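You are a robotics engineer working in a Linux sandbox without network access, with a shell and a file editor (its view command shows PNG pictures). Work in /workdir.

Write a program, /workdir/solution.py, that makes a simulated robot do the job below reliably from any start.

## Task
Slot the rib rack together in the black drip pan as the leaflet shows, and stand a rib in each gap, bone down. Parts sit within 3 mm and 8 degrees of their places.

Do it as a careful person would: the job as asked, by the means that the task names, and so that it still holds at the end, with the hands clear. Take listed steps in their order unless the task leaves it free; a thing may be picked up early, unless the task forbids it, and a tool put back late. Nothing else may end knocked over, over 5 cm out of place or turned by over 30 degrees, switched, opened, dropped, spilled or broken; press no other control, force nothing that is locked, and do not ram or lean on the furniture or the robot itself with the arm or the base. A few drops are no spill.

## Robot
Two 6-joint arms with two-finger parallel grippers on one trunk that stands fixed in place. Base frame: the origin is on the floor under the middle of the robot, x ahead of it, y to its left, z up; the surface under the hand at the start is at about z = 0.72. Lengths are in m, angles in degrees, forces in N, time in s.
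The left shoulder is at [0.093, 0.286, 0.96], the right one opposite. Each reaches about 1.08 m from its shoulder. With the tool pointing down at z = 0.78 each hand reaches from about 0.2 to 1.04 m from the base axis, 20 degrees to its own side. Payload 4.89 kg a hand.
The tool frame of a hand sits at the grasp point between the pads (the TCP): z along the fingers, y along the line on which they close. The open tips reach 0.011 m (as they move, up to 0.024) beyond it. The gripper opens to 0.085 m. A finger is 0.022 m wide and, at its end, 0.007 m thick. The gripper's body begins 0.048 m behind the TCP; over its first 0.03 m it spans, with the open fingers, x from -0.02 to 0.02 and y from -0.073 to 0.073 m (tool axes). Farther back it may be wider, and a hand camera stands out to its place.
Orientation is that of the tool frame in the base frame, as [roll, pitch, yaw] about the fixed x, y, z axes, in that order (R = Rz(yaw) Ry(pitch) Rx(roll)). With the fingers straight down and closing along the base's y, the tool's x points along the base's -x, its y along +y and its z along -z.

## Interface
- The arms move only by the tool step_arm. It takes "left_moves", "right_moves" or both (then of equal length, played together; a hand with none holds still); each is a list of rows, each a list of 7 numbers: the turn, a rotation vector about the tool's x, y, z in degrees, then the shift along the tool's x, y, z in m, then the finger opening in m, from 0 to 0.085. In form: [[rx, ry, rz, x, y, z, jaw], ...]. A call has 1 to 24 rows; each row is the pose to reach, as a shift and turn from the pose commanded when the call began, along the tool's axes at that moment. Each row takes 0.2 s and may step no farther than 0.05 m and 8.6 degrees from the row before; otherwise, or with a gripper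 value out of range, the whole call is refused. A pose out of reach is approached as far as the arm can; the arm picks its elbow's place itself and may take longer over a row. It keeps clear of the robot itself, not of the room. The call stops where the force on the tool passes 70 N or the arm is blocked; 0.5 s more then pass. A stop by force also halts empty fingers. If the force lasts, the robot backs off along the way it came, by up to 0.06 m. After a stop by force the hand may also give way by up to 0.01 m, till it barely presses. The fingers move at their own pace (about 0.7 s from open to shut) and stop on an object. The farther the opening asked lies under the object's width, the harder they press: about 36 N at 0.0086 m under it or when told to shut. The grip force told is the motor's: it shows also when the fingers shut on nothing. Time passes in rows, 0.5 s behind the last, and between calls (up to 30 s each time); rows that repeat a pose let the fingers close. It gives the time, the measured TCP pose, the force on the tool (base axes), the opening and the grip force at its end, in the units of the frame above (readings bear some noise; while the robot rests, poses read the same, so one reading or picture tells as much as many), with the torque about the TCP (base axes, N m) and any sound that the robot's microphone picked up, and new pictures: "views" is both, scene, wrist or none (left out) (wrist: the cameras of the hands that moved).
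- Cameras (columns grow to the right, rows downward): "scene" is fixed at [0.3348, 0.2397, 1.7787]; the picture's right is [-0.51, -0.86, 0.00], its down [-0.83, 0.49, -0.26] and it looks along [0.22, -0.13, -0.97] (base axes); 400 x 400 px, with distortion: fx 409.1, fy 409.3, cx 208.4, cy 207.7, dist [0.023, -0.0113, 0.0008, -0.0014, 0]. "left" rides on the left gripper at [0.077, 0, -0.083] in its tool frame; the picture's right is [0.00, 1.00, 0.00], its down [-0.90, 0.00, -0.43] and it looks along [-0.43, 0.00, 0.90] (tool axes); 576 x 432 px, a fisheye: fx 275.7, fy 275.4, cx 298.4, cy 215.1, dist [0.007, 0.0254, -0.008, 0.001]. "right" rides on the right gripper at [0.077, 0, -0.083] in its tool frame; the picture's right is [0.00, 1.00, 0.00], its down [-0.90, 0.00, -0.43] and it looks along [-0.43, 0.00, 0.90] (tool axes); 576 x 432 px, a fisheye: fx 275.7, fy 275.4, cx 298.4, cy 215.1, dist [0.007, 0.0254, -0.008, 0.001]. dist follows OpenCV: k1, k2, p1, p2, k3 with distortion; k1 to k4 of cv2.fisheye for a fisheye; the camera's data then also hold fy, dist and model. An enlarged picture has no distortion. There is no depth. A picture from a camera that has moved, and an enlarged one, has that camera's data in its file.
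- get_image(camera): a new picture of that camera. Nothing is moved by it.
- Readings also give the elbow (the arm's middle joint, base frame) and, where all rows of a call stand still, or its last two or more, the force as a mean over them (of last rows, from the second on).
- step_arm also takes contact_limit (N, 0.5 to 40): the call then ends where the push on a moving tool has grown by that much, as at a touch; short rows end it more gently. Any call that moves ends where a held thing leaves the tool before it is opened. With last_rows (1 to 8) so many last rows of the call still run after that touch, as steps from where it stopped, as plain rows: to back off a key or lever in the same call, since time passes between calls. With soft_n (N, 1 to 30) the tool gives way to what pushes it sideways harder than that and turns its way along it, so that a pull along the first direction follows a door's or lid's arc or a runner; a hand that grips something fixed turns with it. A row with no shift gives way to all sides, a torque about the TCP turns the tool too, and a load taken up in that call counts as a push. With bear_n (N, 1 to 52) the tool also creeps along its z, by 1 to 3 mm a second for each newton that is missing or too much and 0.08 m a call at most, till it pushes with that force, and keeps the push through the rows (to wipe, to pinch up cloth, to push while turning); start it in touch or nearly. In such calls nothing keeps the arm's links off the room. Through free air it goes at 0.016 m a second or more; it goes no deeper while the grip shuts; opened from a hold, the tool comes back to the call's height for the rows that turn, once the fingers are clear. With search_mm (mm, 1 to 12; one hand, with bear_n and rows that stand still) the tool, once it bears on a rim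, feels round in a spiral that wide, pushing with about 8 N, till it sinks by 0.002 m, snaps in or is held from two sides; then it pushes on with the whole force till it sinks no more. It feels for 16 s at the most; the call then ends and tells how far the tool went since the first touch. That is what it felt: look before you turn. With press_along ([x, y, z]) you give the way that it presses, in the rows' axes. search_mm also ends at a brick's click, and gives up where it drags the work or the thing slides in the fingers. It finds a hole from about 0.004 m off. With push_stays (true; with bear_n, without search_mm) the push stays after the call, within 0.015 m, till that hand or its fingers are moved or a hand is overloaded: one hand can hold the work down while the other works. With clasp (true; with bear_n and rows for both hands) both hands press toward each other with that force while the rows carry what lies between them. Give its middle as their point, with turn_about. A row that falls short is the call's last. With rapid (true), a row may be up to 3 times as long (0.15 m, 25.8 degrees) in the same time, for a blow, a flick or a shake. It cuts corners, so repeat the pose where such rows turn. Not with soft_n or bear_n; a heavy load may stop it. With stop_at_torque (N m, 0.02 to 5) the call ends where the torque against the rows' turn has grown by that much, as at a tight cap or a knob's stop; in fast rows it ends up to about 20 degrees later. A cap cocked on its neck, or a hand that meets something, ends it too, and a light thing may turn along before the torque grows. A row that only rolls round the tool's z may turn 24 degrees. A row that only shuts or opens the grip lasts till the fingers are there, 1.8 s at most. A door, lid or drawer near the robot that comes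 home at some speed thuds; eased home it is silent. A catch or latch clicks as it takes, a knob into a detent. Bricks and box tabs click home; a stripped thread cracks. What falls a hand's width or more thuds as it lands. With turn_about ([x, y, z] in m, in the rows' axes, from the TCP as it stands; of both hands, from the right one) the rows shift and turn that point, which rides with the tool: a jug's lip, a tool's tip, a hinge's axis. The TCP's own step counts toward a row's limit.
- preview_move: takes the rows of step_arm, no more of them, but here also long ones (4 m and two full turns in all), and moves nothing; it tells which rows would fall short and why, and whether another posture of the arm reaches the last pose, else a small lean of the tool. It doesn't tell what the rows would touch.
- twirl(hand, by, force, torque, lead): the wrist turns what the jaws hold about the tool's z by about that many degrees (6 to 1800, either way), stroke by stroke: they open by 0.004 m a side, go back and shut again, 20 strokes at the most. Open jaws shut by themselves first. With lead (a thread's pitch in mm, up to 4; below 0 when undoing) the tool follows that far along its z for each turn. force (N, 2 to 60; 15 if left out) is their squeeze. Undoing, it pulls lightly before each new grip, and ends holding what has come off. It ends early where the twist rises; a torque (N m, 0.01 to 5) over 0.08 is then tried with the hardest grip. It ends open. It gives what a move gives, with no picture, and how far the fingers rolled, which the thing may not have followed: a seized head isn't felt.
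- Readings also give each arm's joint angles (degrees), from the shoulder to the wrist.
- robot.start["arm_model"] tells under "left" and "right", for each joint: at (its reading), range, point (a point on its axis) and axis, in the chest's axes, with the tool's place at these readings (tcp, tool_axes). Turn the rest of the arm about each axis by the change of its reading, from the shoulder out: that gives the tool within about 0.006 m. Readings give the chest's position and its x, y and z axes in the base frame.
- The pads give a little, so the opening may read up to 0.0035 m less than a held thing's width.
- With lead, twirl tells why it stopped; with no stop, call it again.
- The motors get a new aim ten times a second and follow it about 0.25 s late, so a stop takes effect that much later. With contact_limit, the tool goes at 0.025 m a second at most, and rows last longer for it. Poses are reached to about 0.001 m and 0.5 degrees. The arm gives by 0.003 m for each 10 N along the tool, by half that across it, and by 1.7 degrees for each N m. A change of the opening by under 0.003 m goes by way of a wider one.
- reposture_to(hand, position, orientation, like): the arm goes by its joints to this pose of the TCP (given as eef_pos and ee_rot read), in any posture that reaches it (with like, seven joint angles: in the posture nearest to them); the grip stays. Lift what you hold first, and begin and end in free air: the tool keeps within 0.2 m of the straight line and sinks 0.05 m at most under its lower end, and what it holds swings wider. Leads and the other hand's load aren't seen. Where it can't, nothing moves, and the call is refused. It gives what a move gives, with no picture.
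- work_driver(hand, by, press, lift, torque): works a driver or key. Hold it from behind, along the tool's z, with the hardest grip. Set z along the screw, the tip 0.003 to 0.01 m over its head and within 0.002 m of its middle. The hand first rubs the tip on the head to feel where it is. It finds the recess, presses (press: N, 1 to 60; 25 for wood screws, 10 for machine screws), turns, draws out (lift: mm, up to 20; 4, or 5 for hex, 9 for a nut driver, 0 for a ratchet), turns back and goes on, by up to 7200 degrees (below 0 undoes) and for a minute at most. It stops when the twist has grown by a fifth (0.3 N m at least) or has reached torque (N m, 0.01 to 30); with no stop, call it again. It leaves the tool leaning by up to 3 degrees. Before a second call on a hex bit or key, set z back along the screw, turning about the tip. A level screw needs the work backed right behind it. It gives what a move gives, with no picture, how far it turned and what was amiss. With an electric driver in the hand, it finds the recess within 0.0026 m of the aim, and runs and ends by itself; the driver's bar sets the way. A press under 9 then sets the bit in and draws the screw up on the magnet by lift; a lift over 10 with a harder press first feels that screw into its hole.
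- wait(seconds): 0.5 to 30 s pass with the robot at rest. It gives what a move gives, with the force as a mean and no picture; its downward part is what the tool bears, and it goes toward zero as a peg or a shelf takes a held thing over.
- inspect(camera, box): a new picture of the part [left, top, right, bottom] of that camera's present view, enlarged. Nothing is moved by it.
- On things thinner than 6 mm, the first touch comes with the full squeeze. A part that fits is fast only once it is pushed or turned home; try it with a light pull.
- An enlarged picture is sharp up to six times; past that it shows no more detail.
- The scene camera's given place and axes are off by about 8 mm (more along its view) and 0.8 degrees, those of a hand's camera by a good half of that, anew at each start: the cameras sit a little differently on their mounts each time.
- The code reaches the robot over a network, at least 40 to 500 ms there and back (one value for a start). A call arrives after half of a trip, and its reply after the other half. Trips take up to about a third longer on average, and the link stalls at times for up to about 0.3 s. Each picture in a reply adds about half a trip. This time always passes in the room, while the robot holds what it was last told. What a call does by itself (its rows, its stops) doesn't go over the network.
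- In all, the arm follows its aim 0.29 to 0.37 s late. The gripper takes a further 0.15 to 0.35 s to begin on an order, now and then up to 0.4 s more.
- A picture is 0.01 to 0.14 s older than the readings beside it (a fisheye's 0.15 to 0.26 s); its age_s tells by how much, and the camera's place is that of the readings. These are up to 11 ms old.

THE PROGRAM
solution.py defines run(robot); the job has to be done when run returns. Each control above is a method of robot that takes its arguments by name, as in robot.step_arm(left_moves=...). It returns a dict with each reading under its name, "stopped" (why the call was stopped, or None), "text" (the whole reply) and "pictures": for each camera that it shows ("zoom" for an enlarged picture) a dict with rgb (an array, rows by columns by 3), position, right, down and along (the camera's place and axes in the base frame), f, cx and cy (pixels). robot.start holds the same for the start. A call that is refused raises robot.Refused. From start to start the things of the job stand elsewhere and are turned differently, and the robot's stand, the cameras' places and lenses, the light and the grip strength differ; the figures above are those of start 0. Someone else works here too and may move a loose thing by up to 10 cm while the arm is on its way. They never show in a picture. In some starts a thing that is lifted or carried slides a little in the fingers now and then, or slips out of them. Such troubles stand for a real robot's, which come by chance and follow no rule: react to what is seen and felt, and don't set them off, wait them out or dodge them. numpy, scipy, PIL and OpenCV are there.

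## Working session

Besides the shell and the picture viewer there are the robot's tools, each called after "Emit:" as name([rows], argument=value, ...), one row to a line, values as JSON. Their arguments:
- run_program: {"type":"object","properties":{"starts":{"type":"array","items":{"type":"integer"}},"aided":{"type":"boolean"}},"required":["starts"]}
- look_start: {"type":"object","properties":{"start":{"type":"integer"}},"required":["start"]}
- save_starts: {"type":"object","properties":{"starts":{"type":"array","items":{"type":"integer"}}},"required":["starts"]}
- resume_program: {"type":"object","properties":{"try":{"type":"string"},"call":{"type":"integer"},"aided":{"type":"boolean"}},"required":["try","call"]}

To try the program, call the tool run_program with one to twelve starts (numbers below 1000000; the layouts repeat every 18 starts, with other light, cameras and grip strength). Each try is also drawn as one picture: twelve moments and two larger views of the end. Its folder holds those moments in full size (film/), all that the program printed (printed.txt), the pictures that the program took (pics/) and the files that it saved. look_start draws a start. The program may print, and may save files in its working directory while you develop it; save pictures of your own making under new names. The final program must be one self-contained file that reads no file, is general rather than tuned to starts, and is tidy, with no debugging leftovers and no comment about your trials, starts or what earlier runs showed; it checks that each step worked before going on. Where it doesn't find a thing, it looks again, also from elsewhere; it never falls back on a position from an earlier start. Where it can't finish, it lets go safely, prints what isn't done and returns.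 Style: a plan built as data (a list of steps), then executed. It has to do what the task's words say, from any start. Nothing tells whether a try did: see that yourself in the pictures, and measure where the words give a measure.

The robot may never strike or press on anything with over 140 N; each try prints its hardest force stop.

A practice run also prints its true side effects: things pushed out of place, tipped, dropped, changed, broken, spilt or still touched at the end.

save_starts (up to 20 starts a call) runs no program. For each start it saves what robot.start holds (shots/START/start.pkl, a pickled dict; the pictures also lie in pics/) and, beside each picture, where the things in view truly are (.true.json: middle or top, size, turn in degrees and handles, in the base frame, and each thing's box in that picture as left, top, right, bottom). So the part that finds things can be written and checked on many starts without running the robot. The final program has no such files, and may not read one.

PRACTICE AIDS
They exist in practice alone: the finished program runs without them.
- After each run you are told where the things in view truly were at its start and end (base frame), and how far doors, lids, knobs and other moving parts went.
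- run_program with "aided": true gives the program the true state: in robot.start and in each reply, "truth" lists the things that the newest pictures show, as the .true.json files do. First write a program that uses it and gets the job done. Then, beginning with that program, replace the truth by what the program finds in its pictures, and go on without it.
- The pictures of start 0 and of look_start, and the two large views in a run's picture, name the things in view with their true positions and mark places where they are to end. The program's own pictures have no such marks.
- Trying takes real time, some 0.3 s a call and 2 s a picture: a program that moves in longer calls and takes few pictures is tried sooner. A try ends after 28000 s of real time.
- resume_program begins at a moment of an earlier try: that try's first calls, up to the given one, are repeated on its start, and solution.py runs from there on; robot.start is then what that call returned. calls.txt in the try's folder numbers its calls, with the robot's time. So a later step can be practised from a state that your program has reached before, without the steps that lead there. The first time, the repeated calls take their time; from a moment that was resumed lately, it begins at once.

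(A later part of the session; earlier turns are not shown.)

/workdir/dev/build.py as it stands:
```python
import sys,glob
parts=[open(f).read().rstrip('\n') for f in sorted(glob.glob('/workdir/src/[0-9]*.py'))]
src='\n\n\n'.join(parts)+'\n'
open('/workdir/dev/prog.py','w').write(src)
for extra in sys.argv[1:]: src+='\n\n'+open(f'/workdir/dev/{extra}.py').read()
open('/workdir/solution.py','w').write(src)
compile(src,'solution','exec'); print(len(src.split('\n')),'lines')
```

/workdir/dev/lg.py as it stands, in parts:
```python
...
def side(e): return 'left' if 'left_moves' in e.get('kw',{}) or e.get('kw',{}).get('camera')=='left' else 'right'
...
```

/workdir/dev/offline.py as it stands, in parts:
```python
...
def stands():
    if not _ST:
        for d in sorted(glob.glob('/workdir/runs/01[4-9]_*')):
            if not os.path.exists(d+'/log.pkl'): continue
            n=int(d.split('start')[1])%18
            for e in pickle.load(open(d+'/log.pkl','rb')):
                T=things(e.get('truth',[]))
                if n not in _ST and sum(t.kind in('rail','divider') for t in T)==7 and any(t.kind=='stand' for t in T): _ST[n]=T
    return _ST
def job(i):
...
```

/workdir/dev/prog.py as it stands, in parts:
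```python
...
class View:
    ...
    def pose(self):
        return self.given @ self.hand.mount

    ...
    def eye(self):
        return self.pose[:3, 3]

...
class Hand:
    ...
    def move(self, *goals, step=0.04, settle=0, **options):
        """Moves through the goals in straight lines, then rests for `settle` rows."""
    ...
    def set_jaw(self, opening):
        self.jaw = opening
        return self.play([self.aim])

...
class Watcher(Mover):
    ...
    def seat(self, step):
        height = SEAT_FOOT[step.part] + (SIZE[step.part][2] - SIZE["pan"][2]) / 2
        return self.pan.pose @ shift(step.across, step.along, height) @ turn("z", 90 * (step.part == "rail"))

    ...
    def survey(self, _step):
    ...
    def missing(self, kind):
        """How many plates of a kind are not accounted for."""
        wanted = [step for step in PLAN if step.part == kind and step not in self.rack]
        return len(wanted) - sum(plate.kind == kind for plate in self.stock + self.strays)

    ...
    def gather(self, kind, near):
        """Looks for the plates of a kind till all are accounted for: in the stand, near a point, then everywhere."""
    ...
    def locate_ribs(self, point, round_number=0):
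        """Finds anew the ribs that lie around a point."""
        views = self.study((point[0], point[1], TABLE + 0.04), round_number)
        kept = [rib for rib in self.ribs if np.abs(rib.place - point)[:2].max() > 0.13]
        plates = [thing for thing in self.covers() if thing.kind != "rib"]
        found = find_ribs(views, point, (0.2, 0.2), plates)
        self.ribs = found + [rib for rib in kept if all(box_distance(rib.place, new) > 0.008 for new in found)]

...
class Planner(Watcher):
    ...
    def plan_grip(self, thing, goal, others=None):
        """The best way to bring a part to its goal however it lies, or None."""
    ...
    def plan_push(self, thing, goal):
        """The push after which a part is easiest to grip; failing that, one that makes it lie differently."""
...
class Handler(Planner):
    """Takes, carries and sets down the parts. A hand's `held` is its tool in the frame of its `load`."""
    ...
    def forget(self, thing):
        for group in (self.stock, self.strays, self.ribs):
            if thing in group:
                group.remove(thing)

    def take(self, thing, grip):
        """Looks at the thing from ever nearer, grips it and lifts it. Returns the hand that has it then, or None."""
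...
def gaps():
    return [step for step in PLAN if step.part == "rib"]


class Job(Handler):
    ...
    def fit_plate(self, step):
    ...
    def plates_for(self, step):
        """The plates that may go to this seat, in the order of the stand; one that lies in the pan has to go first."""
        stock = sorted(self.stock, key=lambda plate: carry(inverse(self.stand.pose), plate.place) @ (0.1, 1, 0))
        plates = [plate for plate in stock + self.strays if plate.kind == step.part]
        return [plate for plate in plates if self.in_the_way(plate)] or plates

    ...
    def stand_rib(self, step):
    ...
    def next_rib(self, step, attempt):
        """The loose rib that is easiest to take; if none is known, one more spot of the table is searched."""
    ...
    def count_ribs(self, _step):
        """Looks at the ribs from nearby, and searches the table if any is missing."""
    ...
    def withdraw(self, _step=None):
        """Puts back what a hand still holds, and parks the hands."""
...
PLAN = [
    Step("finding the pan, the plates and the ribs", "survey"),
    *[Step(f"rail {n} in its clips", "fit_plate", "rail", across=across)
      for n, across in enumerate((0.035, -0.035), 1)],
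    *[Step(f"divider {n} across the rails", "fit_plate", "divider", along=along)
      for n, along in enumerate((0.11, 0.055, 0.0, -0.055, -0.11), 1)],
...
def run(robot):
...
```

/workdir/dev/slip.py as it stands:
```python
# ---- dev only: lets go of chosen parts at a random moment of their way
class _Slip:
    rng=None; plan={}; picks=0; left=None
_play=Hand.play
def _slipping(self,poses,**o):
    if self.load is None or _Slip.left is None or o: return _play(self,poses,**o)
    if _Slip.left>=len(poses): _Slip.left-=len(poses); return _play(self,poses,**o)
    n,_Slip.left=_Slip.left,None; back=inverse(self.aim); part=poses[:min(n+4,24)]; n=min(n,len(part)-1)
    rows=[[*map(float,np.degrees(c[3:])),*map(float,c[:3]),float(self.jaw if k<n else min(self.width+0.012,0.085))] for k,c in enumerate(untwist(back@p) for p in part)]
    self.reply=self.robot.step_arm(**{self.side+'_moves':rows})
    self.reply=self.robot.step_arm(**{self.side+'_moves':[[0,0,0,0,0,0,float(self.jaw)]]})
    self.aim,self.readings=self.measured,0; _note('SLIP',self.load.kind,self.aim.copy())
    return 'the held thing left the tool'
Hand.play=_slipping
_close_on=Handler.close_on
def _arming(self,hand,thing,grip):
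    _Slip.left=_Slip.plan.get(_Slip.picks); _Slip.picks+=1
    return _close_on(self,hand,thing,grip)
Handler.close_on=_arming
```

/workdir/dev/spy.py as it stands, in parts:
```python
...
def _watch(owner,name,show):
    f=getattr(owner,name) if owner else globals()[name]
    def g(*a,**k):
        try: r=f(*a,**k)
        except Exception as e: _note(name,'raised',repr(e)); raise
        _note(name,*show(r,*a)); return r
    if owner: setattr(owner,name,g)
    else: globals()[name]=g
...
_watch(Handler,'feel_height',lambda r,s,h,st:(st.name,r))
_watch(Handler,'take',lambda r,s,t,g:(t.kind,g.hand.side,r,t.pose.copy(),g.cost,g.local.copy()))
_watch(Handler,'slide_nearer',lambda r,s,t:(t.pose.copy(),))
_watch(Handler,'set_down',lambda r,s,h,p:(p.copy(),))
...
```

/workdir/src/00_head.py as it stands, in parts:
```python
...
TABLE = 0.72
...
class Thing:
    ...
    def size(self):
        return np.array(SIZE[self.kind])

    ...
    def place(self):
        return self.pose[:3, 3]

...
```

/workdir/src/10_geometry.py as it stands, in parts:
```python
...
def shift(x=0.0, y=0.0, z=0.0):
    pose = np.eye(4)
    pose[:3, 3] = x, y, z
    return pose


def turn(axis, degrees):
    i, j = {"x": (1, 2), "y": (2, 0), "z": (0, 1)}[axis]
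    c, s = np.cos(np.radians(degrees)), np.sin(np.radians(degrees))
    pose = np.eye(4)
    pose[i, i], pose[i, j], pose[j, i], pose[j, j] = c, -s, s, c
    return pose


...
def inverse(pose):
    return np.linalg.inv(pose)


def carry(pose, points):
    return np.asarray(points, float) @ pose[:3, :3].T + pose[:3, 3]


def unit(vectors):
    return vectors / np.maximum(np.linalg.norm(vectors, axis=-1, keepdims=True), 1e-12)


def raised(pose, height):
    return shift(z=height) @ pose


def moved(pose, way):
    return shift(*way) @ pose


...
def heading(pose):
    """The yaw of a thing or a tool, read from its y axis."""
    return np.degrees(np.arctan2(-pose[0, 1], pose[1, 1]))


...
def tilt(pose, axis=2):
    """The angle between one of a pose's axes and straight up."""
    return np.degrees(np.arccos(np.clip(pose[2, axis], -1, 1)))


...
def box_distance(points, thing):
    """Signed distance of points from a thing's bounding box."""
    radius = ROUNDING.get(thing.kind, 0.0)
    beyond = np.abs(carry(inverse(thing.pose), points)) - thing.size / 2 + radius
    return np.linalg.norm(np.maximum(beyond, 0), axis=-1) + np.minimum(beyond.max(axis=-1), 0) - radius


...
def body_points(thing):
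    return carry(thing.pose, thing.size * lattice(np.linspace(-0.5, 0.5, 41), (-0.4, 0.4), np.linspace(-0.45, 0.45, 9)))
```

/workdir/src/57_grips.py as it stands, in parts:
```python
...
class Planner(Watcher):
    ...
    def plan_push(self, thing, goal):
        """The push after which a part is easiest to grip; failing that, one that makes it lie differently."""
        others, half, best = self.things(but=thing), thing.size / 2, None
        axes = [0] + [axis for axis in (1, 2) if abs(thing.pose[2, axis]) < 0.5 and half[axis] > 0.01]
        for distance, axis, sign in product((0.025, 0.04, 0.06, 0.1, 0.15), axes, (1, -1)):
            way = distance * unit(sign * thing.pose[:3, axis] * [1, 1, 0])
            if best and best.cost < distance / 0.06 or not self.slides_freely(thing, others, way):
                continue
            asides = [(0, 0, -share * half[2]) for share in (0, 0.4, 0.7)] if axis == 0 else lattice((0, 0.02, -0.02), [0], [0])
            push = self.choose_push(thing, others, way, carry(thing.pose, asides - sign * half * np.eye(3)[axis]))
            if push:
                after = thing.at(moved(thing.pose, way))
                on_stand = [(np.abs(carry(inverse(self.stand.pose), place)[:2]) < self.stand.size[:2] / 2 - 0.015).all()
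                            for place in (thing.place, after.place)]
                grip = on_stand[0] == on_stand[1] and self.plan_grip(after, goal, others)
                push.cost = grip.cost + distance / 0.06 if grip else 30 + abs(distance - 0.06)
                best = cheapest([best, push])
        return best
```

```bash
cd /workdir/dev; sed -i 's/product((0.025, 0.04, 0.06, 0.1, 0.15), axes/product((0.025, 0.04, 0.06, 0.1, 0.15, 0.18), axes/' ../src/57_grips.py; cat > t2.py <<'E'
from offline import *
for n,T in sorted(stands().items()):
    s=[t for t in T if t.kind=='stand'][0]
    print(n,s.place[:2],round(heading(s.pose)),sorted([(t.kind[0],*np.round(1000*carry(inverse(s.pose),t.place)[1::-1]).astype(int).tolist()) for t in T if t.kind in('rail','divider')],key=lambda x:x[1:]))
import subprocess
print(subprocess.run("grep -l slide_nearer /workdir/runs/01[4-9]*/log.pkl",shell=True,capture_output=True,text=True).stdout.replace('/workdir/runs/','').replace('/log.pkl\n',' '))
E
python3 t2.py
```

```text
0 [0.68 0.32] 2 [('r', -70, 1), ('r', -35, 0), ('d', 0, -76), ('d', 0, 76), ('d', 35, -76), ('d', 35, 76), ('d', 70, -77)]
1 [0.75 0.27] 8 [('r', -71, -1), ('r', -35, 0), ('d', -1, 77), ('d', 1, -76), ('d', 34, 76), ('d', 35, -76), ('d', 70, -75)]
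2 [0.77 0.28] 6 [('r', -70, 0), ('r', -35, 0), ('d', 0, -76), ('d', 0, 76), ('d', 34, 76), ('d', 35, -76), ('d', 70, -76)]
3 [0.8  0.22] 3 [('r', -70, 0), ('r', -35, 0), ('d', 0, -76), ('d', 0, 76), ('d', 35, -76), ('d', 35, 76), ('d', 70, -76)]
4 [0.71 0.22] -3 [('r', -70, 0), ('r', -35, 0), ('d', -1, 76), ('d', 0, -76), ('d', 34, 76), ('d', 35, -76), ('d', 70, -76)]
5 [0.75 0.21] 1 [('r', -70, 0), ('r', -35, -1), ('d', 0, -76), ('d', 1, 76), ('d', 35, -76), ('d', 36, 76), ('d', 70, -77)]
6 [0.73 0.26] 2 [('r', -70, 1), ('r', -35, 1), ('d', 0, -76), ('d', 0, 76), ('d', 35, -76), ('d', 35, 76), ('d', 70, -76)]
7 [0.71 0.36] 1 [('r', -70, 0), ('r', -35, 0), ('d', 0, -76), ('d', 1, 76), ('d', 35, -76), ('d', 36, 76), ('d', 70, -76)]
8 [0.71 0.27] 0 [('r', -70, 1), ('r', -35, 0), ('d', 0, -76), ('d', 0, 76), ('d', 35, -76), ('d', 35, 76), ('d', 70, -76)]
9 [0.72 0.06] 2 [('r', -70, 1), ('r', -35, 1), ('d', -1, -76), ('d', 0, 76), ('d', 34, -76), ('d', 35, 76), ('d', 69, -77)]
10 [0.75 0.32] -3 [('r', -70, 0), ('r', -35, 0), ('d', 0, -76), ('d', 0, 76), ('d', 35, -76), ('d', 35, 76), ('d', 70, -76)]
11 [0.81 0.16] -3 [('r', -70, 0), ('r', -35, 0), ('d', 0, -76), ('d', 0, 76), ('d', 35, -76), ('d', 35, 75), ('d', 70, -76)]
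12 [0.81 0.28] -2 [('r', -70, 0), ('r', -35, 0), ('d', -1, -76), ('d', 0, 76), ('d', 34, -76), ('d', 35, 76), ('d', 69, -76)]
13 [0.76 0.17] 8 [('r', -70, 0), ('r', -35, 0), ('d', 0, -76), ('d', 0, 76), ('d', 35, -76), ('d', 36, 76), ('d', 69, -76)]
14 [0.71 0.27] -4 [('r', -69, 0), ('r', -34, 0), ('d', 0, 76), ('d', 1, -76), ('d', 35, 77), ('d', 36, -76), ('d', 71, -75)]
15 [0.7  0.31] 0 [('r', -70, 0), ('r', -35, 0), ('d', 0, 76), ('d', 1, -76), ('d', 35, 76), ('d', 36, -76), ('d', 71, -75)]
17 [0.72 0.28] -3 [('r', -70, 0), ('r', -35, 0), ('d', -1, 75), ('d', 0, -76), ('d', 34, 76), ('d', 35, -76), ('d', 70, -76)]
014_start36 014_start48 014_start50 014_start53 016_start54 017_start66 017_start71 018_start73 018_start74 018_start75 018_start80 018_start82 018_start87 
```

```bash
cd /workdir/dev; cat > off2.py <<'E'
from offline import *
def scene(i,case,rng):
    j=job(i)
    if j.stand is None:
        T=stands()[i]; j.stand=[t for t in T if t.kind=='stand'][0]; j.stock=[t for t in T if t.kind in('rail','divider')]
    steps=[s for s in PLAN if s.action=='fit_plate']; order=sorted(j.stock,key=lambda p:carry(inverse(j.stand.pose),p.place)@(0.1,1,0))
    if case.startswith('rib'):
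        j.rack=steps; j.stock=[]; k=rng.integers(0,4)
        if len(j.ribs)<=k: return None
        for r,s in zip(j.ribs[:k],gaps()): r.pose=j.seat(s)
        r=j.ribs[k]; p=r.place if case=='rib home' else j.pan.place+(rng.uniform(-.12,.12),rng.uniform(-.22,-.19),0)
        r.pose=shift(p[0],p[1],TABLE+0.021)@turn('z',heading(r.pose)+rng.normal(0,20))@turn('x',rng.choice([90,-90]))
        if any(box_distance(body_points(r),o).min()<-0.003 for o in j.ribs if o is not r): return None
        return j,r,gaps()[k]
    k=rng.integers(0,2) if case.startswith('rail') else rng.integers(2,7)
    if case=='tent': k=rng.integers(2,5)
    j.rack=steps[:k]; j.stock=order[k+1:]; p=order[k]; H=p.size[2]; st=steps[k]
    x,y,_=carry(inverse(j.stand.pose),p.place)
    if case.endswith('stand'): p.pose=j.stand.pose@shift(x+rng.normal(0,.005),y-H/2-rng.uniform(0,.006),0.012)@turn('z',rng.normal(0,4))@turn('x',90)
    elif case=='tent': p.pose=j.stand.pose@shift(x+rng.normal(0,.003),y-0.004,0.008)@turn('x',-36)@shift(z=0.032)
    elif case.endswith('rails'):
        if k>5: return None
        p.pose=j.pan.pose@shift(rng.normal(0,.012),st.along-0.03,0.0295)@turn('z',rng.normal(0,10))@turn('x',rng.choice([90,-90]))
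    elif case.endswith('pan'): p.pose=j.pan.pose@shift(rng.choice([-0.06,0.06,0]) if k==0 else rng.choice([-0.06,0]),0,-0.0065)@turn('z',90)@turn('x',rng.choice([90,-90]))
    elif case.endswith('table'): p.pose=shift(*(j.pan.place[:2]+(rng.uniform(-.17,-.15),rng.uniform(-.1,.1))),TABLE+0.0015)@turn('z',90+rng.normal(0,15))@turn('x',rng.choice([90,-90]))
    j.strays=[p]
    if any(box_distance(body_points(p),o).min()<-0.003 for o in j.ribs): return None
    return j,p,st
def show(g): return f"{g.hand.side[0]}{'>' if g.then else ''}{g.cost:.0f}"
def solve(a):
    i,case,seed=a; s=scene(i,case,np.random.default_rng(seed*100+i))
    if s is None: return ''
    j,t,st=s; out=''
    if t.kind=='rib':
        for _ in range(3):
            g=j.plan_grip(t,j.seat(st))
            if g: return out+show(g)
            u=j.plan_push(t,j.seat(st))
            if not u: return out+'X'
            out+='p' if u.cost<30 else 'P'; t.pose=moved(t.pose,u.stroke-0.01*unit(u.stroke))
        return out+'X'
    for st in [s for s in PLAN if s.action=='fit_plate' and s not in j.rack and s.part==t.kind]:
        for _ in range(4):
            P=j.plates_for(st); p,g=next(((p,g) for p in P for g in [j.plan_grip(p,j.seat(st))] if g),(None,None))
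            if g:
                j.forget(p); j.rack.append(st)
                if p is t: return out+show(g)
                out+='.'; break
            P.sort(key=lambda p:p in j.stock); u=next(filter(None,(j.plan_push(p,j.seat(st)) for p in P)),None)
            if not u: return out+'X'
            out+=('p' if u.cost<30 else 'P') if u.thing is t else 's'; u.thing.pose=moved(u.thing.pose,u.stroke-0.01*unit(u.stroke))
        else: return out+'X'
if __name__=='__main__':
    from multiprocessing import Pool
    with Pool(2) as p:
        for case in sys.argv[1:] or ('div stand','rail stand','tent','div rails','rail pan','div table','rib home','rib between'):
            t0=time.time(); print(case,':',*p.map(solve,[(i,case,1) for i in range(18)],1),f'{time.time()-t0:.0f}s',flush=True)
E
export OMP_NUM_THREADS=1 OPENBLAS_NUM_THREADS=1; time python3 off2.py
```

```text
div stand : .pl>1 ..l>4 .pl>2 .r>3 .pl>2 ...pl>3 ..r>3 ....l>1 ...r>3 ..pl>3 .pl>2 ..r>3 ..l>3 ...pr>3 ...r>3 .pl>2 ..l>4 ...r>3 13s
rail stand : l>5 .l>2 .l>4 l>7 l>6 .l>5 l>2 .l>5 .l>4 r>5 l>4 .r>6 .l>4 .r>3 .l>4 l>3 .l>5 .l>4 8s
tent : Psp.l1 pl2 .spl2 .p.l3 .pl6 ..p.l0 Psp.l1 ..p.l1 Psp.l2 ..p.r0 pl4 ..pr6 .pl8 ...pr7 Psp.l2 pl2 .pl6 Psp.l1 35s
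div rails : r>2 r>2 l>2 l>2 r>4 r>3 r>2 r>1 r>2 r>7 r>2 l>2 l>2 l>2 r>1 r>2 l>2 r>2 3s
rail pan : r>6 r>2 X X r>6 X r>6 X r>2 r>8 r>6 X X X r>2 r>6 X r>2 20s
div table : .l>2 ..l>2 .r>2 .l>2 .l>2 ...l>2 ..l>2 ....r>2 ...l>2 ..l>4 .l>2 ..l>2 ..r>2 ...l>3 ...l>2 .l>2 ..r>2 ...l>2 3s
rib home : r>2  r>2 r>2 r>2 r>2 r>2  r>3 pr>3 r>3 r>2 r>2 r>3 r>2 r>2 r>3 r>2 15s
rib between : l>2  r>2 r>2 r>2  l>2   r>3 l>2 r>2  r>2 r>2   r>2 1s
real	1m39.265s
user	2m58.287s
sys	0m1.552s
```

```bash
cd /workdir; python3 - <<'E'
s=open('dev/spy.py').read()
s=s.replace("_watch(Handler,'take',lambda r,s,t,g:(t.kind,g.hand.side,r,t.pose.copy(),g.cost,g.local.copy()))","_watch(Handler,'take',lambda r,s,t,g:(t.kind,g.hand.side,r and r.side,t.pose.copy(),g.cost,g.local.copy()))")
s=s.replace("_watch(Handler,'slide_nearer',lambda r,s,t:(t.pose.copy(),))","""_watch(Handler,'shove',lambda r,s,p:(p.thing.pose.copy(),p.hand.side,p.stroke,p.cost))
_watch(Handler,'close_on',lambda r,s,t,g:(t.kind,g.hand.side,r,g.hand.width,g.hand.force,g.hand.held))
_watch(Handler,'hand_over',lambda r,s,h,g:(h.side,g.goal.copy()))
_watch(Watcher,'gather',lambda r,s,k,p:(k,s.missing(k),len(s.strays)))
_watch(None,'find_fallen',lambda r,*a:(r and r.pose.copy(),r and round(tilt(r.pose))))""")
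open('dev/spy.py','w').write(s)
s=open('dev/slip.py').read()
i=s.index('_close_on=')
s=s[:i]+'''_lift=Handler.lift
def _arming(self,thing,grip):
    _Slip.left=_Slip.plan.get(_Slip.picks); _Slip.picks+=1
    return _lift(self,thing,grip)
Handler.lift=_arming
'''
open('dev/slip.py','w').write(s)
E
cat > dev/mini.py <<'E'
# ---- dev only: lays parts flat, then recovers them
def _mini(robot):
    job=Job(robot); job.survey(None); plates=[s for s in PLAN if s.action=='fit_plate']
    def lay(thing,s,goal):
        grip=job.plan_grip(thing,job.seat(s)); hand=job.take(thing,grip)
        if abs(heading(goal@hand.held))>100: goal=shift(*goal[:3,3])@goal[:3,:3].tolist()@np.eye(3) if False else goal@turn('z',180)
        job.carry(hand,raised(goal@hand.held,0.1)); hand.move(raised(goal@hand.held,0.03)); hand.move(goal@hand.held,step=0.005,contact_limit=5)
        hand.load=None; hand.set_jaw(0.085 if thing.kind=='rib' else 0.04); hand.move(hand.aim@shift(z=-0.06),step=0.015); hand.move(raised(hand.aim,0.08))
        return goal[:3,3]
    try:
        job.fit_plate(plates[0])
        job.gather('rail',lay(job.plates_for(plates[1])[0],plates[1],job.stand.pose@shift(0,-0.05,0.034)@turn('x',25)))
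        job.fit_plate(plates[1])
        job.gather('divider',lay(job.plates_for(plates[2])[0],plates[2],job.stand.pose@shift(-0.05,-0.04,0.046)@turn('x',25)))
        job.plates_for=lambda s:list(job.strays)
        job.fit_plate(plates[2]); del job.plates_for
        job.fit_plate(plates[3]); job.count_ribs(None)
        rib=job.next_rib(gaps()[0],0); p=lay(rib,gaps()[0],raised(rib.pose,0.008)@turn('x',44))
        job.locate_ribs(p); job.ribs=[min(job.ribs,key=lambda r:np.linalg.norm(r.place-p))]
        job.stand_rib(gaps()[0])
    except (Trouble,Dropped) as e: print(repr(e))
    job.withdraw()
_run=_mini
E
sed -i "s/goal=shift(\*goal\[:3,3\])@goal\[:3,:3\].tolist()@np.eye(3) if False else goal@turn('z',180)/goal=goal@turn('z',180)/" dev/mini.py
python3 dev/build.py spy mini; cat dev/lg.py
```

```text
2000 lines
import pickle,sys,glob,numpy as np
np.set_printoptions(suppress=True,precision=4,linewidth=200)
def L(d): return pickle.load(open(glob.glob(f'/workdir/runs/{d}*')[0]+'/log.pkl','rb'))
def side(e): return 'left' if 'left_moves' in e.get('kw',{}) or e.get('kw',{}).get('camera')=='left' else 'right'
if __name__=='__main__':
    log=L(sys.argv[1]); a,b=(int(sys.argv[2]),int(sys.argv[3])) if len(sys.argv)>3 else (0,-1)
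    kind=sys.argv[4] if len(sys.argv)>4 else None; last={}
    for e in log:
        if 'note' in e:
            n=e['note']
            if n[0]=='crash': n=(n[0],n[1][-120:].replace('\n',' '))
            if b<0 or a<=e['call']<=b: print(e['call'],round(e['clock']),*[(np.round(x[:3,3],4) if getattr(x,'shape',0)==(4,4) else round(float(x),4) if isinstance(x,float) else x) for x in n][:6])
            continue
        if e['notes'] or (e.get('stopped') and 'as much as' not in e['stopped']): print('  !!',e['call'],e.get('clock'),[s for s in e['stack'] if s not in('play','move','g','call')][:3],e['notes'],(e.get('stopped') or '')[:90])
        if a<=e['call']<=b:
            s=side(e); st=[x for x in e['stack'] if x not in('play','move','g','call','run')][:2]
            if s+'_eef_pos' in e: print(e['call'],e['clock'],s[0],*st,e[s+'_eef_pos'],e[s+'_ee_rot'],'w',e[s+'_width'],'F',e[s+'_force'],'STOP' if e['stopped'] else '',end=' ')
            else: print(e['call'],'pic',s[0],*st,end=' ')
            if kind:
                now={tuple(t['centre'])+(t['yaw'],t['tilt']) for t in e['truth'] if kind in t['name']}
                print(*[x for x in now if x not in last],end=''); last.update(dict.fromkeys(now))
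            print()
```

Emit:
run_program(starts=[99,103,94], aided=true)

```text
start 99: the program ran to its end; ended at 834 s after 461 calls; force stops 0; side effects: none; picture: runs/019_start99/film.png
truly, at the start (base frame, m): long slotted rail middle [0.722, -0.011, 0.746], turned 2.0 degrees; long slotted rail middle [0.721, 0.024, 0.746], turned 2.0 degrees; divider plate middle [0.643, 0.055, 0.76], turned 2.0 degrees; divider plate middle [0.795, 0.062, 0.76], turned 2.0 degrees; divider plate middle [0.642, 0.09, 0.76], turned 2.0 degrees; divider plate middle [0.794, 0.097, 0.76], turned 2.0 degrees; divider plate middle [0.64, 0.125, 0.76], turned 2.0 degrees; rubbed beef rib middle [0.626, -0.498, 0.75], turned -87.0 degrees; rubbed beef rib middle [0.589, -0.25, 0.746], turned -76.0 degrees; rubbed beef rib middle [0.721, -0.477, 0.75], turned -72.0 degrees; rubbed beef rib middle [0.946, -0.381, 0.746], turned 96.0 degrees; grooved plate stand middle [0.719, 0.059, 0.73], turned -88.0 degrees; black drip pan middle [0.76, -0.207, 0.732], turned -90.0 degrees; white rib tray middle [0.731, -0.497, 0.727], turned -89.0 degrees
truly, at the end (base frame, m): long slotted rail middle [0.796, -0.207, 0.742], turned -90.0 degrees; long slotted rail middle [0.725, -0.207, 0.742], turned 90.0 degrees; divider plate middle [0.761, -0.097, 0.762], turned -180.0 degrees; divider plate middle [0.76, -0.152, 0.762], turned 0.0 degrees; divider plate middle [0.642, 0.091, 0.76], turned 2.0 degrees; divider plate middle [0.794, 0.097, 0.76], turned 2.0 degrees; divider plate middle [0.64, 0.126, 0.76], turned 2.0 degrees; rubbed beef rib middle [0.598, -0.504, 0.75], turned -89.0 degrees; rubbed beef rib middle [0.589, -0.25, 0.746], turned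 -76.0 degrees; rubbed beef rib middle [0.761, -0.124, 0.786], turned 0.0 degrees; rubbed beef rib middle [0.946, -0.381, 0.746], turned 96.0 degrees; glaze cup middle [0.68, -0.646, 0.735], turned -90.0 degrees
truly, parts that move: brown takeaway box lid flap turns from 90 (shut) to 0 (open) degrees: 0 at the start, 0 to 0 on the way, 0 at the end; brown takeaway box left lid wing turns from 90 (shut) to 0 (open) degrees: 0 at the start, 0 to 0 on the way, 0 at the end

start 103: the program ran to its end; ended at 428 s after 243 calls; force stops 0; side effects: none; picture: runs/019_start103/film.png
truly, at the start (base frame, m): long slotted rail middle [0.766, 0.103, 0.746], turned 8.0 degrees; long slotted rail middle [0.761, 0.137, 0.746], turned 8.0 degrees; divider plate middle [0.681, 0.161, 0.76], turned 8.0 degrees; divider plate middle [0.831, 0.183, 0.76], turned 8.0 degrees; divider plate middle [0.676, 0.196, 0.76], turned 8.0 degrees; divider plate middle [0.826, 0.218, 0.76], turned 8.0 degrees; divider plate middle [0.671, 0.23, 0.76], turned 8.0 degrees; rubbed beef rib middle [0.614, -0.406, 0.75], turned -87.0 degrees; rubbed beef rib middle [0.684, -0.404, 0.75], turned -92.0 degrees; rubbed beef rib middle [0.754, -0.403, 0.75], turned -88.0 degrees; rubbed beef rib middle [0.824, -0.401, 0.75], turned -91.0 degrees; white rib tray middle [0.719, -0.404, 0.727], turned -89.0 degrees; black drip pan middle [0.71, -0.107, 0.732], turned -90.0 degrees; grooved plate stand middle [0.756, 0.172, 0.73], turned -82.0 degrees; glaze cup middle [0.63, -0.546, 0.735], turned -90.0 degrees; slaw cup middle [0.75, -0.546, 0.735], turned -90.0 degrees
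truly, at the end (base frame, m): long slotted rail middle [0.745, -0.107, 0.742], turned -90.0 degrees; long slotted rail middle [0.766, 0.118, 0.742], turned 8.0 degrees; divider plate middle [0.678, 0.161, 0.76], turned 9.0 degrees; divider plate middle [0.831, 0.183, 0.76], turned 8.0 degrees; divider plate middle [0.676, 0.196, 0.76], turned 8.0 degrees; divider plate middle [0.826, 0.218, 0.76], turned 8.0 degrees; divider plate middle [0.671, 0.23, 0.76], turned 8.0 degrees; rubbed beef rib middle [0.614, -0.406, 0.75], turned -87.0 degrees; rubbed beef rib middle [0.684, -0.404, 0.75], turned -92.0 degrees; rubbed beef rib middle [0.754, -0.403, 0.75], turned -88.0 degrees; rubbed beef rib middle [0.824, -0.401, 0.75], turned -91.0 degrees; glaze cup middle [0.63, -0.546, 0.735], turned -90.0 degrees; brown takeaway box left lid wing middle [0.577, -0.743, 0.721], turned to 0.0 degrees (shut 90.0, open 0.0); brown takeaway box lid flap middle [0.69, -0.643, 0.721], turned to 0.0 degrees (shut 90.0, open 0.0)
truly, parts that move: brown takeaway box lid flap turns from 90 (shut) to 0 (open) degrees: 0 at the start, 0 to 0 on the way, 0 at the end; brown takeaway box left lid wing turns from 90 (shut) to 0 (open) degrees: 0 at the start, 0 to 0 on the way, 0 at the end
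Trouble('a rail could not be fitted')

start 94: the program ran to its end; ended at 356 s after 152 calls; force stops 0; side effects: none; picture: runs/019_start94/film.png
truly, at the start (base frame, m): long slotted rail middle [0.711, 0.153, 0.746], turned -3.0 degrees; long slotted rail middle [0.713, 0.188, 0.746], turned -3.0 degrees; divider plate middle [0.639, 0.227, 0.76], turned -3.0 degrees; divider plate middle [0.791, 0.218, 0.76], turned -3.0 degrees; divider plate middle [0.641, 0.262, 0.76], turned -3.0 degrees; divider plate middle [0.793, 0.253, 0.76], turned -3.0 degrees; divider plate middle [0.643, 0.297, 0.76], turned -3.0 degrees; rubbed beef rib middle [0.605, -0.036, 0.746], turned 85.0 degrees; rubbed beef rib middle [0.951, -0.276, 0.746], turned 131.0 degrees; rubbed beef rib middle [0.783, -0.352, 0.75], turned -87.0 degrees; rubbed beef rib middle [0.853, -0.35, 0.75], turned -90.0 degrees; white rib tray middle [0.748, -0.353, 0.727], turned -88.0 degrees; glaze cup middle [0.68, -0.496, 0.735], turned -90.0 degrees; slaw cup middle [0.8, -0.496, 0.735], turned -90.0 degrees; grooved plate stand middle [0.715, 0.223, 0.73], turned -93.0 degrees; black drip pan middle [0.76, -0.057, 0.732], turned -90.0 degrees
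truly, at the end (base frame, m): long slotted rail middle [0.795, -0.057, 0.742], turned 90.0 degrees; long slotted rail middle [0.725, -0.058, 0.742], turned 90.0 degrees; divider plate middle [0.639, 0.227, 0.76], turned -3.0 degrees; divider plate middle [0.791, 0.218, 0.76], turned -3.0 degrees; divider plate middle [0.641, 0.262, 0.76], turned -3.0 degrees; divider plate middle [0.793, 0.253, 0.76], turned -3.0 degrees; divider plate middle [0.643, 0.297, 0.76], turned -3.0 degrees; rubbed beef rib middle [0.605, -0.036, 0.746], turned 85.0 degrees; rubbed beef rib middle [0.951, -0.276, 0.746], turned 131.0 degrees; rubbed beef rib middle [0.783, -0.352, 0.75], turned -87.0 degrees; rubbed beef rib middle [0.853, -0.35, 0.75], turned -90.0 degrees; black drip pan middle [0.76, -0.057, 0.732], turned -90.0 degrees; grooved plate stand middle [0.715, 0.223, 0.73], turned -93.0 degrees; white rib tray middle [0.748, -0.353, 0.727], turned -88.0 degrees; rib rack leaflet middle [1.129, -0.057, 0.853], turned -90.0 degrees
truly, parts that move: brown takeaway box lid flap turns from 90 (shut) to 0 (open) degrees: 0 at the start, 0 to 0 on the way, 0 at the end; brown takeaway box left lid wing turns from 90 (shut) to 0 (open) degrees: 0 at the start, 0 to 0 on the way, 0 at the end
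ivider',lay(job.plates_for(plates[2])[0],plates[2],job.stand.pose@shift(-0.05,-0.04,0.046)@turn('x',25)))
                             ~~~~~~~~~~~~~~~~~~~~~~~~~^^^
IndexError: list index out of range
```

```bash
cd /workdir/dev; python3 lg.py 019_start99 | grep -v -e confirm -e check_pan -e locate_pan | cut -c1-170; echo; python3 lg.py 019_start103 | grep -v -e check_pan -e locate_pan | cut -c1-150 | head -50; echo; python3 lg.py 019_start94 | grep -v -e confirm -e check_pan -e locate_pan | cut -c1-150
```

```text
26 48 calibrate 1253 None
33 70 locate_plates [0.72   0.0588 0.7305] rrddddd
33 70 survey 4 [ 1.1015 -0.2133  0.8379]
42 80 close_on rail right True 0.0032 [ 0.1  1.7 -0.3]
44 83 take rail right right [ 0.7214 -0.0115  0.746 ] 0.231
56 104 lower rail 1 in its clips [ 0.7953 -0.2066  0.7659] [-0.0003 -0.0003  0.016 ]
  !! 58 110.5 ['bear_down', 'work_in', 'insert'] [] stopped in row 2 (right hand): it sank and bears again, or is held from two sides; the com
58 110 work_in 4 0.0006
72 142 feel_height rail 1 in its clips -0.0002
81 154 close_on rail right True 0.0028 [-0.3 -0.1  0.1]
83 157 take rail right right [0.7203 0.0235 0.746 ] 0.8976
95 171 locate_plates [0.7199 0.0593 0.7305] ddddd
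113 197 find_fallen [ 0.723  -0.0028  0.7437] 94
113 197 gather rail 0 1
125 227 close_on rail right False 0.0475 [0.4 0.5 0. ]
127 230 take rail right None [ 0.7233 -0.0029  0.7462] 4.2813
136 248 close_on rail left False 0.0482 [ 0.1 -0.5  0.6]
138 250 take rail left None [0.7221 0.0033 0.7429] 5.7523
152 276 close_on rail right False 0.043 [ 0.7 -0.2  0.7]
154 278 take rail right None [0.7214 0.0025 0.7436] 8.7165
158 283 take rail right None [0.7214 0.0025 0.7436] 7.7061
164 288 locate_plates [0.7198 0.0592 0.7305] ddddd
182 314 find_fallen [ 0.7231 -0.0054  0.7445] 84
182 314 gather rail 0 1
194 351 close_on rail right False 0.0435 [-0.1 -1.  -0.2]
196 354 take rail right None [ 0.7229 -0.0048  0.7431] 5.1882
200 358 take rail right None [ 0.7229 -0.0048  0.7431] 5.8798
206 364 locate_plates [0.7199 0.0594 0.7305] ddddd
224 390 find_fallen [ 0.7225 -0.0122  0.7433] 93
224 390 gather rail 0 1
235 426 close_on rail right True 0.0352 [1.8 0.8 1.3]
243 445 close_on rail left True 0.0033 [-1.8  0.5  0. ]
246 449 hand_over right [ 0.7603 -0.2074  0.875 ]
246 449 take rail right left [ 0.7227 -0.0116  0.7431] 4.2761
254 468 lower rail 2 in its clips [ 0.7257 -0.1706  0.766 ] [ 0.     -0.0014  0.0066]
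  !! 256 476.7 ['bear_down', 'work_in', 'insert'] [] stopped in row 2 (left hand): it sank and bears again, or is held from two sides; the comm
256 477 work_in 4 -0.0004
  !! 266 493.7 ['feel_height', 'insert', 'fit_plate'] ['left hand out of reach, approached as far as the arm can: row 14 (row 14: joint 3 at its end (1 is at the shoulder
270 509 feel_height rail 2 in its clips 0.0
280 526 close_on divider right True 0.0033 [-1.2 -2.1  0.4]
282 528 take divider right right [0.6443 0.0554 0.76  ] 0.3066
294 543 locate_plates [0.7199 0.0608 0.7305] dddd
312 569 find_fallen None None
318 588 locate_plates [0.7195 0.058  0.7305] ddd
330 606 find_fallen [0.6711 0.0028 0.7435] 92
330 606 find_fallen [0.6412 0.1262 0.7594] 0
330 606 gather divider 0 2
341 642 close_on divider right True 0.0641 [-1.2 -0.5  2.5]
  !! 346 655.8 ['go', 'hand_over', 'take'] ['left hand out of reach, approached as far as the arm can: row 19 (row 19: the arm would meet the other arm; short by 0.025 m 
350 662 close_on divider left False 0.0201 [ 0.5 -0.3  0.1]
355 668 close_on divider left False 0.0201 [-0.7  0.   0.1]
361 677 close_on divider left True 0.0032 [-3.   2.4 -0.6]
364 681 hand_over right [ 0.7605 -0.2075  0.875 ]
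364 681 take divider right left [0.6717 0.0035 0.7429] 3.4818
371 695 lower divider 1 across the rails [ 0.7252 -0.0972  0.7899] [-0.0001  0.      0.0105]
372 698 work_in 4 0.0001
377 707 feel_height divider 1 across the rails -0.0001
387 724 close_on divider right True 0.0027 [0.1 0.1 1.2]
389 727 take divider right right [0.795  0.0619 0.76  ] 0.3057
395 736 lower divider 2 across the rails [ 0.7624 -0.1522  0.7884] [-0.0007  0.0004  0.0003]
395 736 work_in 4 0.0003
400 744 feel_height divider 2 across the rails -0.0001
406 751 locate_ribs 4 [(0.722, -0.478, 0.75, 0), (0.589, -0.25, 0.746, 0), (0.626, -0.498, 0.749, 0), (0.946, -0.381, 0.746, 0)]
412 760 locate_ribs 4 [(0.723, -0.478, 0.749, 0), (0.627, -0.498, 0.749, 0), (0.948, -0.381, 0.745, 0), (0.589, -0.25, 0.746, 0)]
418 768 locate_ribs 4 [(0.946, -0.381, 0.745, 0), (0.723, -0.478, 0.749, 0), (0.627, -0.498, 0.749, 0), (0.589, -0.25, 0.746, 0)]
425 779 close_on rib right True 0.0381 [-0.1  1.   0.2]
427 781 take rib right right [ 0.7219 -0.4773  0.7487] 0.1797
439 799 locate_ribs 4 [(0.743, -0.478, 0.749, 0), (0.945, -0.381, 0.747, 0), (0.592, -0.503, 0.756, 90), (0.589, -0.25, 0.746, 0)]
446 810 close_on rib right True 0.0379 [-0.6  0.7 -0.2]
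448 812 take rib right right [ 0.742  -0.4774  0.7492] 0.1672
454 822 lower a rib in gap 1 [ 0.7614 -0.1248  0.8216] [-0.0005  0.0005  0.0012]

26 53 calibrate 1344 None
33 77 locate_plates [0.7564 0.1701 0.7305] rrddddd
33 77 survey 4 [ 1.0356 -0.1788  0.8379]
37 82 confirm rail 0.0024 [0.7647 0.1034 0.746 ]
39 84 confirm rail 0.0006 [0.7653 0.1036 0.746 ]
42 89 close_on rail right True 0.0027 [ 0.2 -0.8 -0.4]
44 92 take rail right right [0.7653 0.1036 0.746 ] 0.2482
50 103 lower rail 1 in its clips [ 0.7452 -0.1055  0.7664] [-0.0007 -0.0002 -0.0001]
50 103 work_in 4 -0.0001
55 113 feel_height rail 1 in its clips 0.0
59 120 confirm rail 0.0115 [0.7602 0.1382 0.746 ]
61 122 confirm rail 0.0001 [0.7601 0.1381 0.746 ]
64 126 close_on rail right True 0.0029 [-0.7 -0.6  2.1]
66 129 take rail right right [0.7601 0.1381 0.746 ] 0.4788
78 146 locate_plates [0.7564 0.1701 0.7305] 
96 174 find_fallen None None
102 196 locate_plates [0.7553 0.1732 0.7305] ddddd
114 216 find_fallen None None
120 243 locate_plates [0.7483 0.2207 0.7305] 
132 263 find_fallen [0.7656 0.119  0.7418] 92
132 263 gather rail 0 1
136 282 confirm rail 0.0019 [0.7659 0.1185 0.7436]
138 285 confirm rail 0.0002 [0.7659 0.1186 0.7434]
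140 288 close_on rail right False 0.048 [ 0.1  0.6 -0.6]
142 291 take rail right None [0.7659 0.1186 0.7434] 3.3623
146 295 confirm rail 0.0005 [0.7658 0.1186 0.7439]
148 298 confirm rail 0.0002 [0.7659 0.1186 0.7437]
150 302 close_on rail right False 0.0482 [0.6 0.3 0.3]
152 304 take rail right None [0.7659 0.1186 0.7437] 3.7647
156 308 confirm rail 0.0006 [0.7658 0.1187 0.7431]
158 311 confirm rail 0.0004 [0.766  0.1186 0.7434]
160 315 close_on rail right False 0.0485 [ 0.1 -0.3  2.1]
162 318 take rail right None [0.766  0.1186 0.7434] 3.4261
166 322 confirm rail 0.0005 [0.766  0.1184 0.7439]
168 324 confirm rail 0.001 [0.7659 0.1186 0.743 ]
170 328 close_on rail right False 0.0484 [-0.1 -0.2  0.4]
172 331 take rail right None [0.7659 0.1186 0.743 ] 3.7346
176 336 confirm rail 0.0004 [0.7661 0.1185 0.7433]
178 338 confirm rail 0.0004 [0.766  0.1186 0.7429]
180 341 close_on rail right False 0.0481 [ 0.1 -0.7  0.1]
182 344 take rail right None [0.766  0.1186 0.7429] 3.6171
186 348 confirm rail 0.0005 [0.7657 0.1188 0.7433]
188 351 confirm rail 0.0002 [0.7659 0.1187 0.7433]
194 360 close_on rail right False 0.0483 [-0.1 -0.1  0.6]
196 362 take rail right None [0.7659 0.1187 0.7433] 3.912
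200 366 confirm rail 0.0011 [0.766  0.1184 0.7444]
202 369 confirm rail 0.0011 [0.766  0.1185 0.7433]
204 373 close_on rail right False 0.0483 [ 0.1 -0.8  0.7]
206 376 take rail right None [0.766  0.1185 0.7433] 3.8111
210 381 confirm rail 0.0006 [0.7661 0.1184 0.7439]

26 55 calibrate 1470 None
33 79 locate_plates [0.7154 0.2222 0.7305] rrddddd
33 79 survey 4 [ 1.1301 -0.0535  0.8379]
42 94 close_on rail right True 0.0026 [ 0.3  1.3 -0.2]
44 97 take rail right right [0.7111 0.1531 0.746 ] 0.234
50 108 lower rail 1 in its clips [ 0.7954 -0.0544  0.7656] [-0.0001  0.0001  0.0153]
  !! 52 114.5 ['bear_down', 'work_in', 'insert'] [] stopped in row 2 (right hand): it sank and bears again, or is held from two sides; the com
52 114 work_in 4 0.0007
66 152 feel_height rail 1 in its clips -0.0002
75 168 close_on rail right True 0.0026 [-0.2  1.1  1.1]
77 171 take rail right right [0.7132 0.1879 0.746 ] 0.9007
89 190 locate_plates [0.7178 0.2687 0.7305] 
107 223 find_fallen [0.7122 0.1643 0.746 ] 95
107 223 gather rail 0 1
119 272 close_on rail left True 0.0361 [ 0.3 -1.4  2.8]
126 288 close_on rail right True 0.0026 [ 0.3 -1.1 -0.9]
129 292 hand_over left [ 0.6901 -0.1067  0.875 ]
129 292 take rail left right [0.7131 0.1639 0.7448] 4.2352
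136 312 lower rail 2 in its clips [ 0.725  -0.0085  0.7662] [-0.0004 -0.      0.0049]
  !! 138 317.8 ['bear_down', 'work_in', 'insert'] [] stopped in row 2 (right hand): it sank and bears again, or is held from two sides; the com
138 318 work_in 4 -0.0005
152 356 feel_height rail 2 in its clips -0.0003
152 356 crash .04,0.046)@turn('x',25)))                              ~~~~~~~~~~~~~~~~~~~~~~~~~^^^ IndexError: list index out of range 
```

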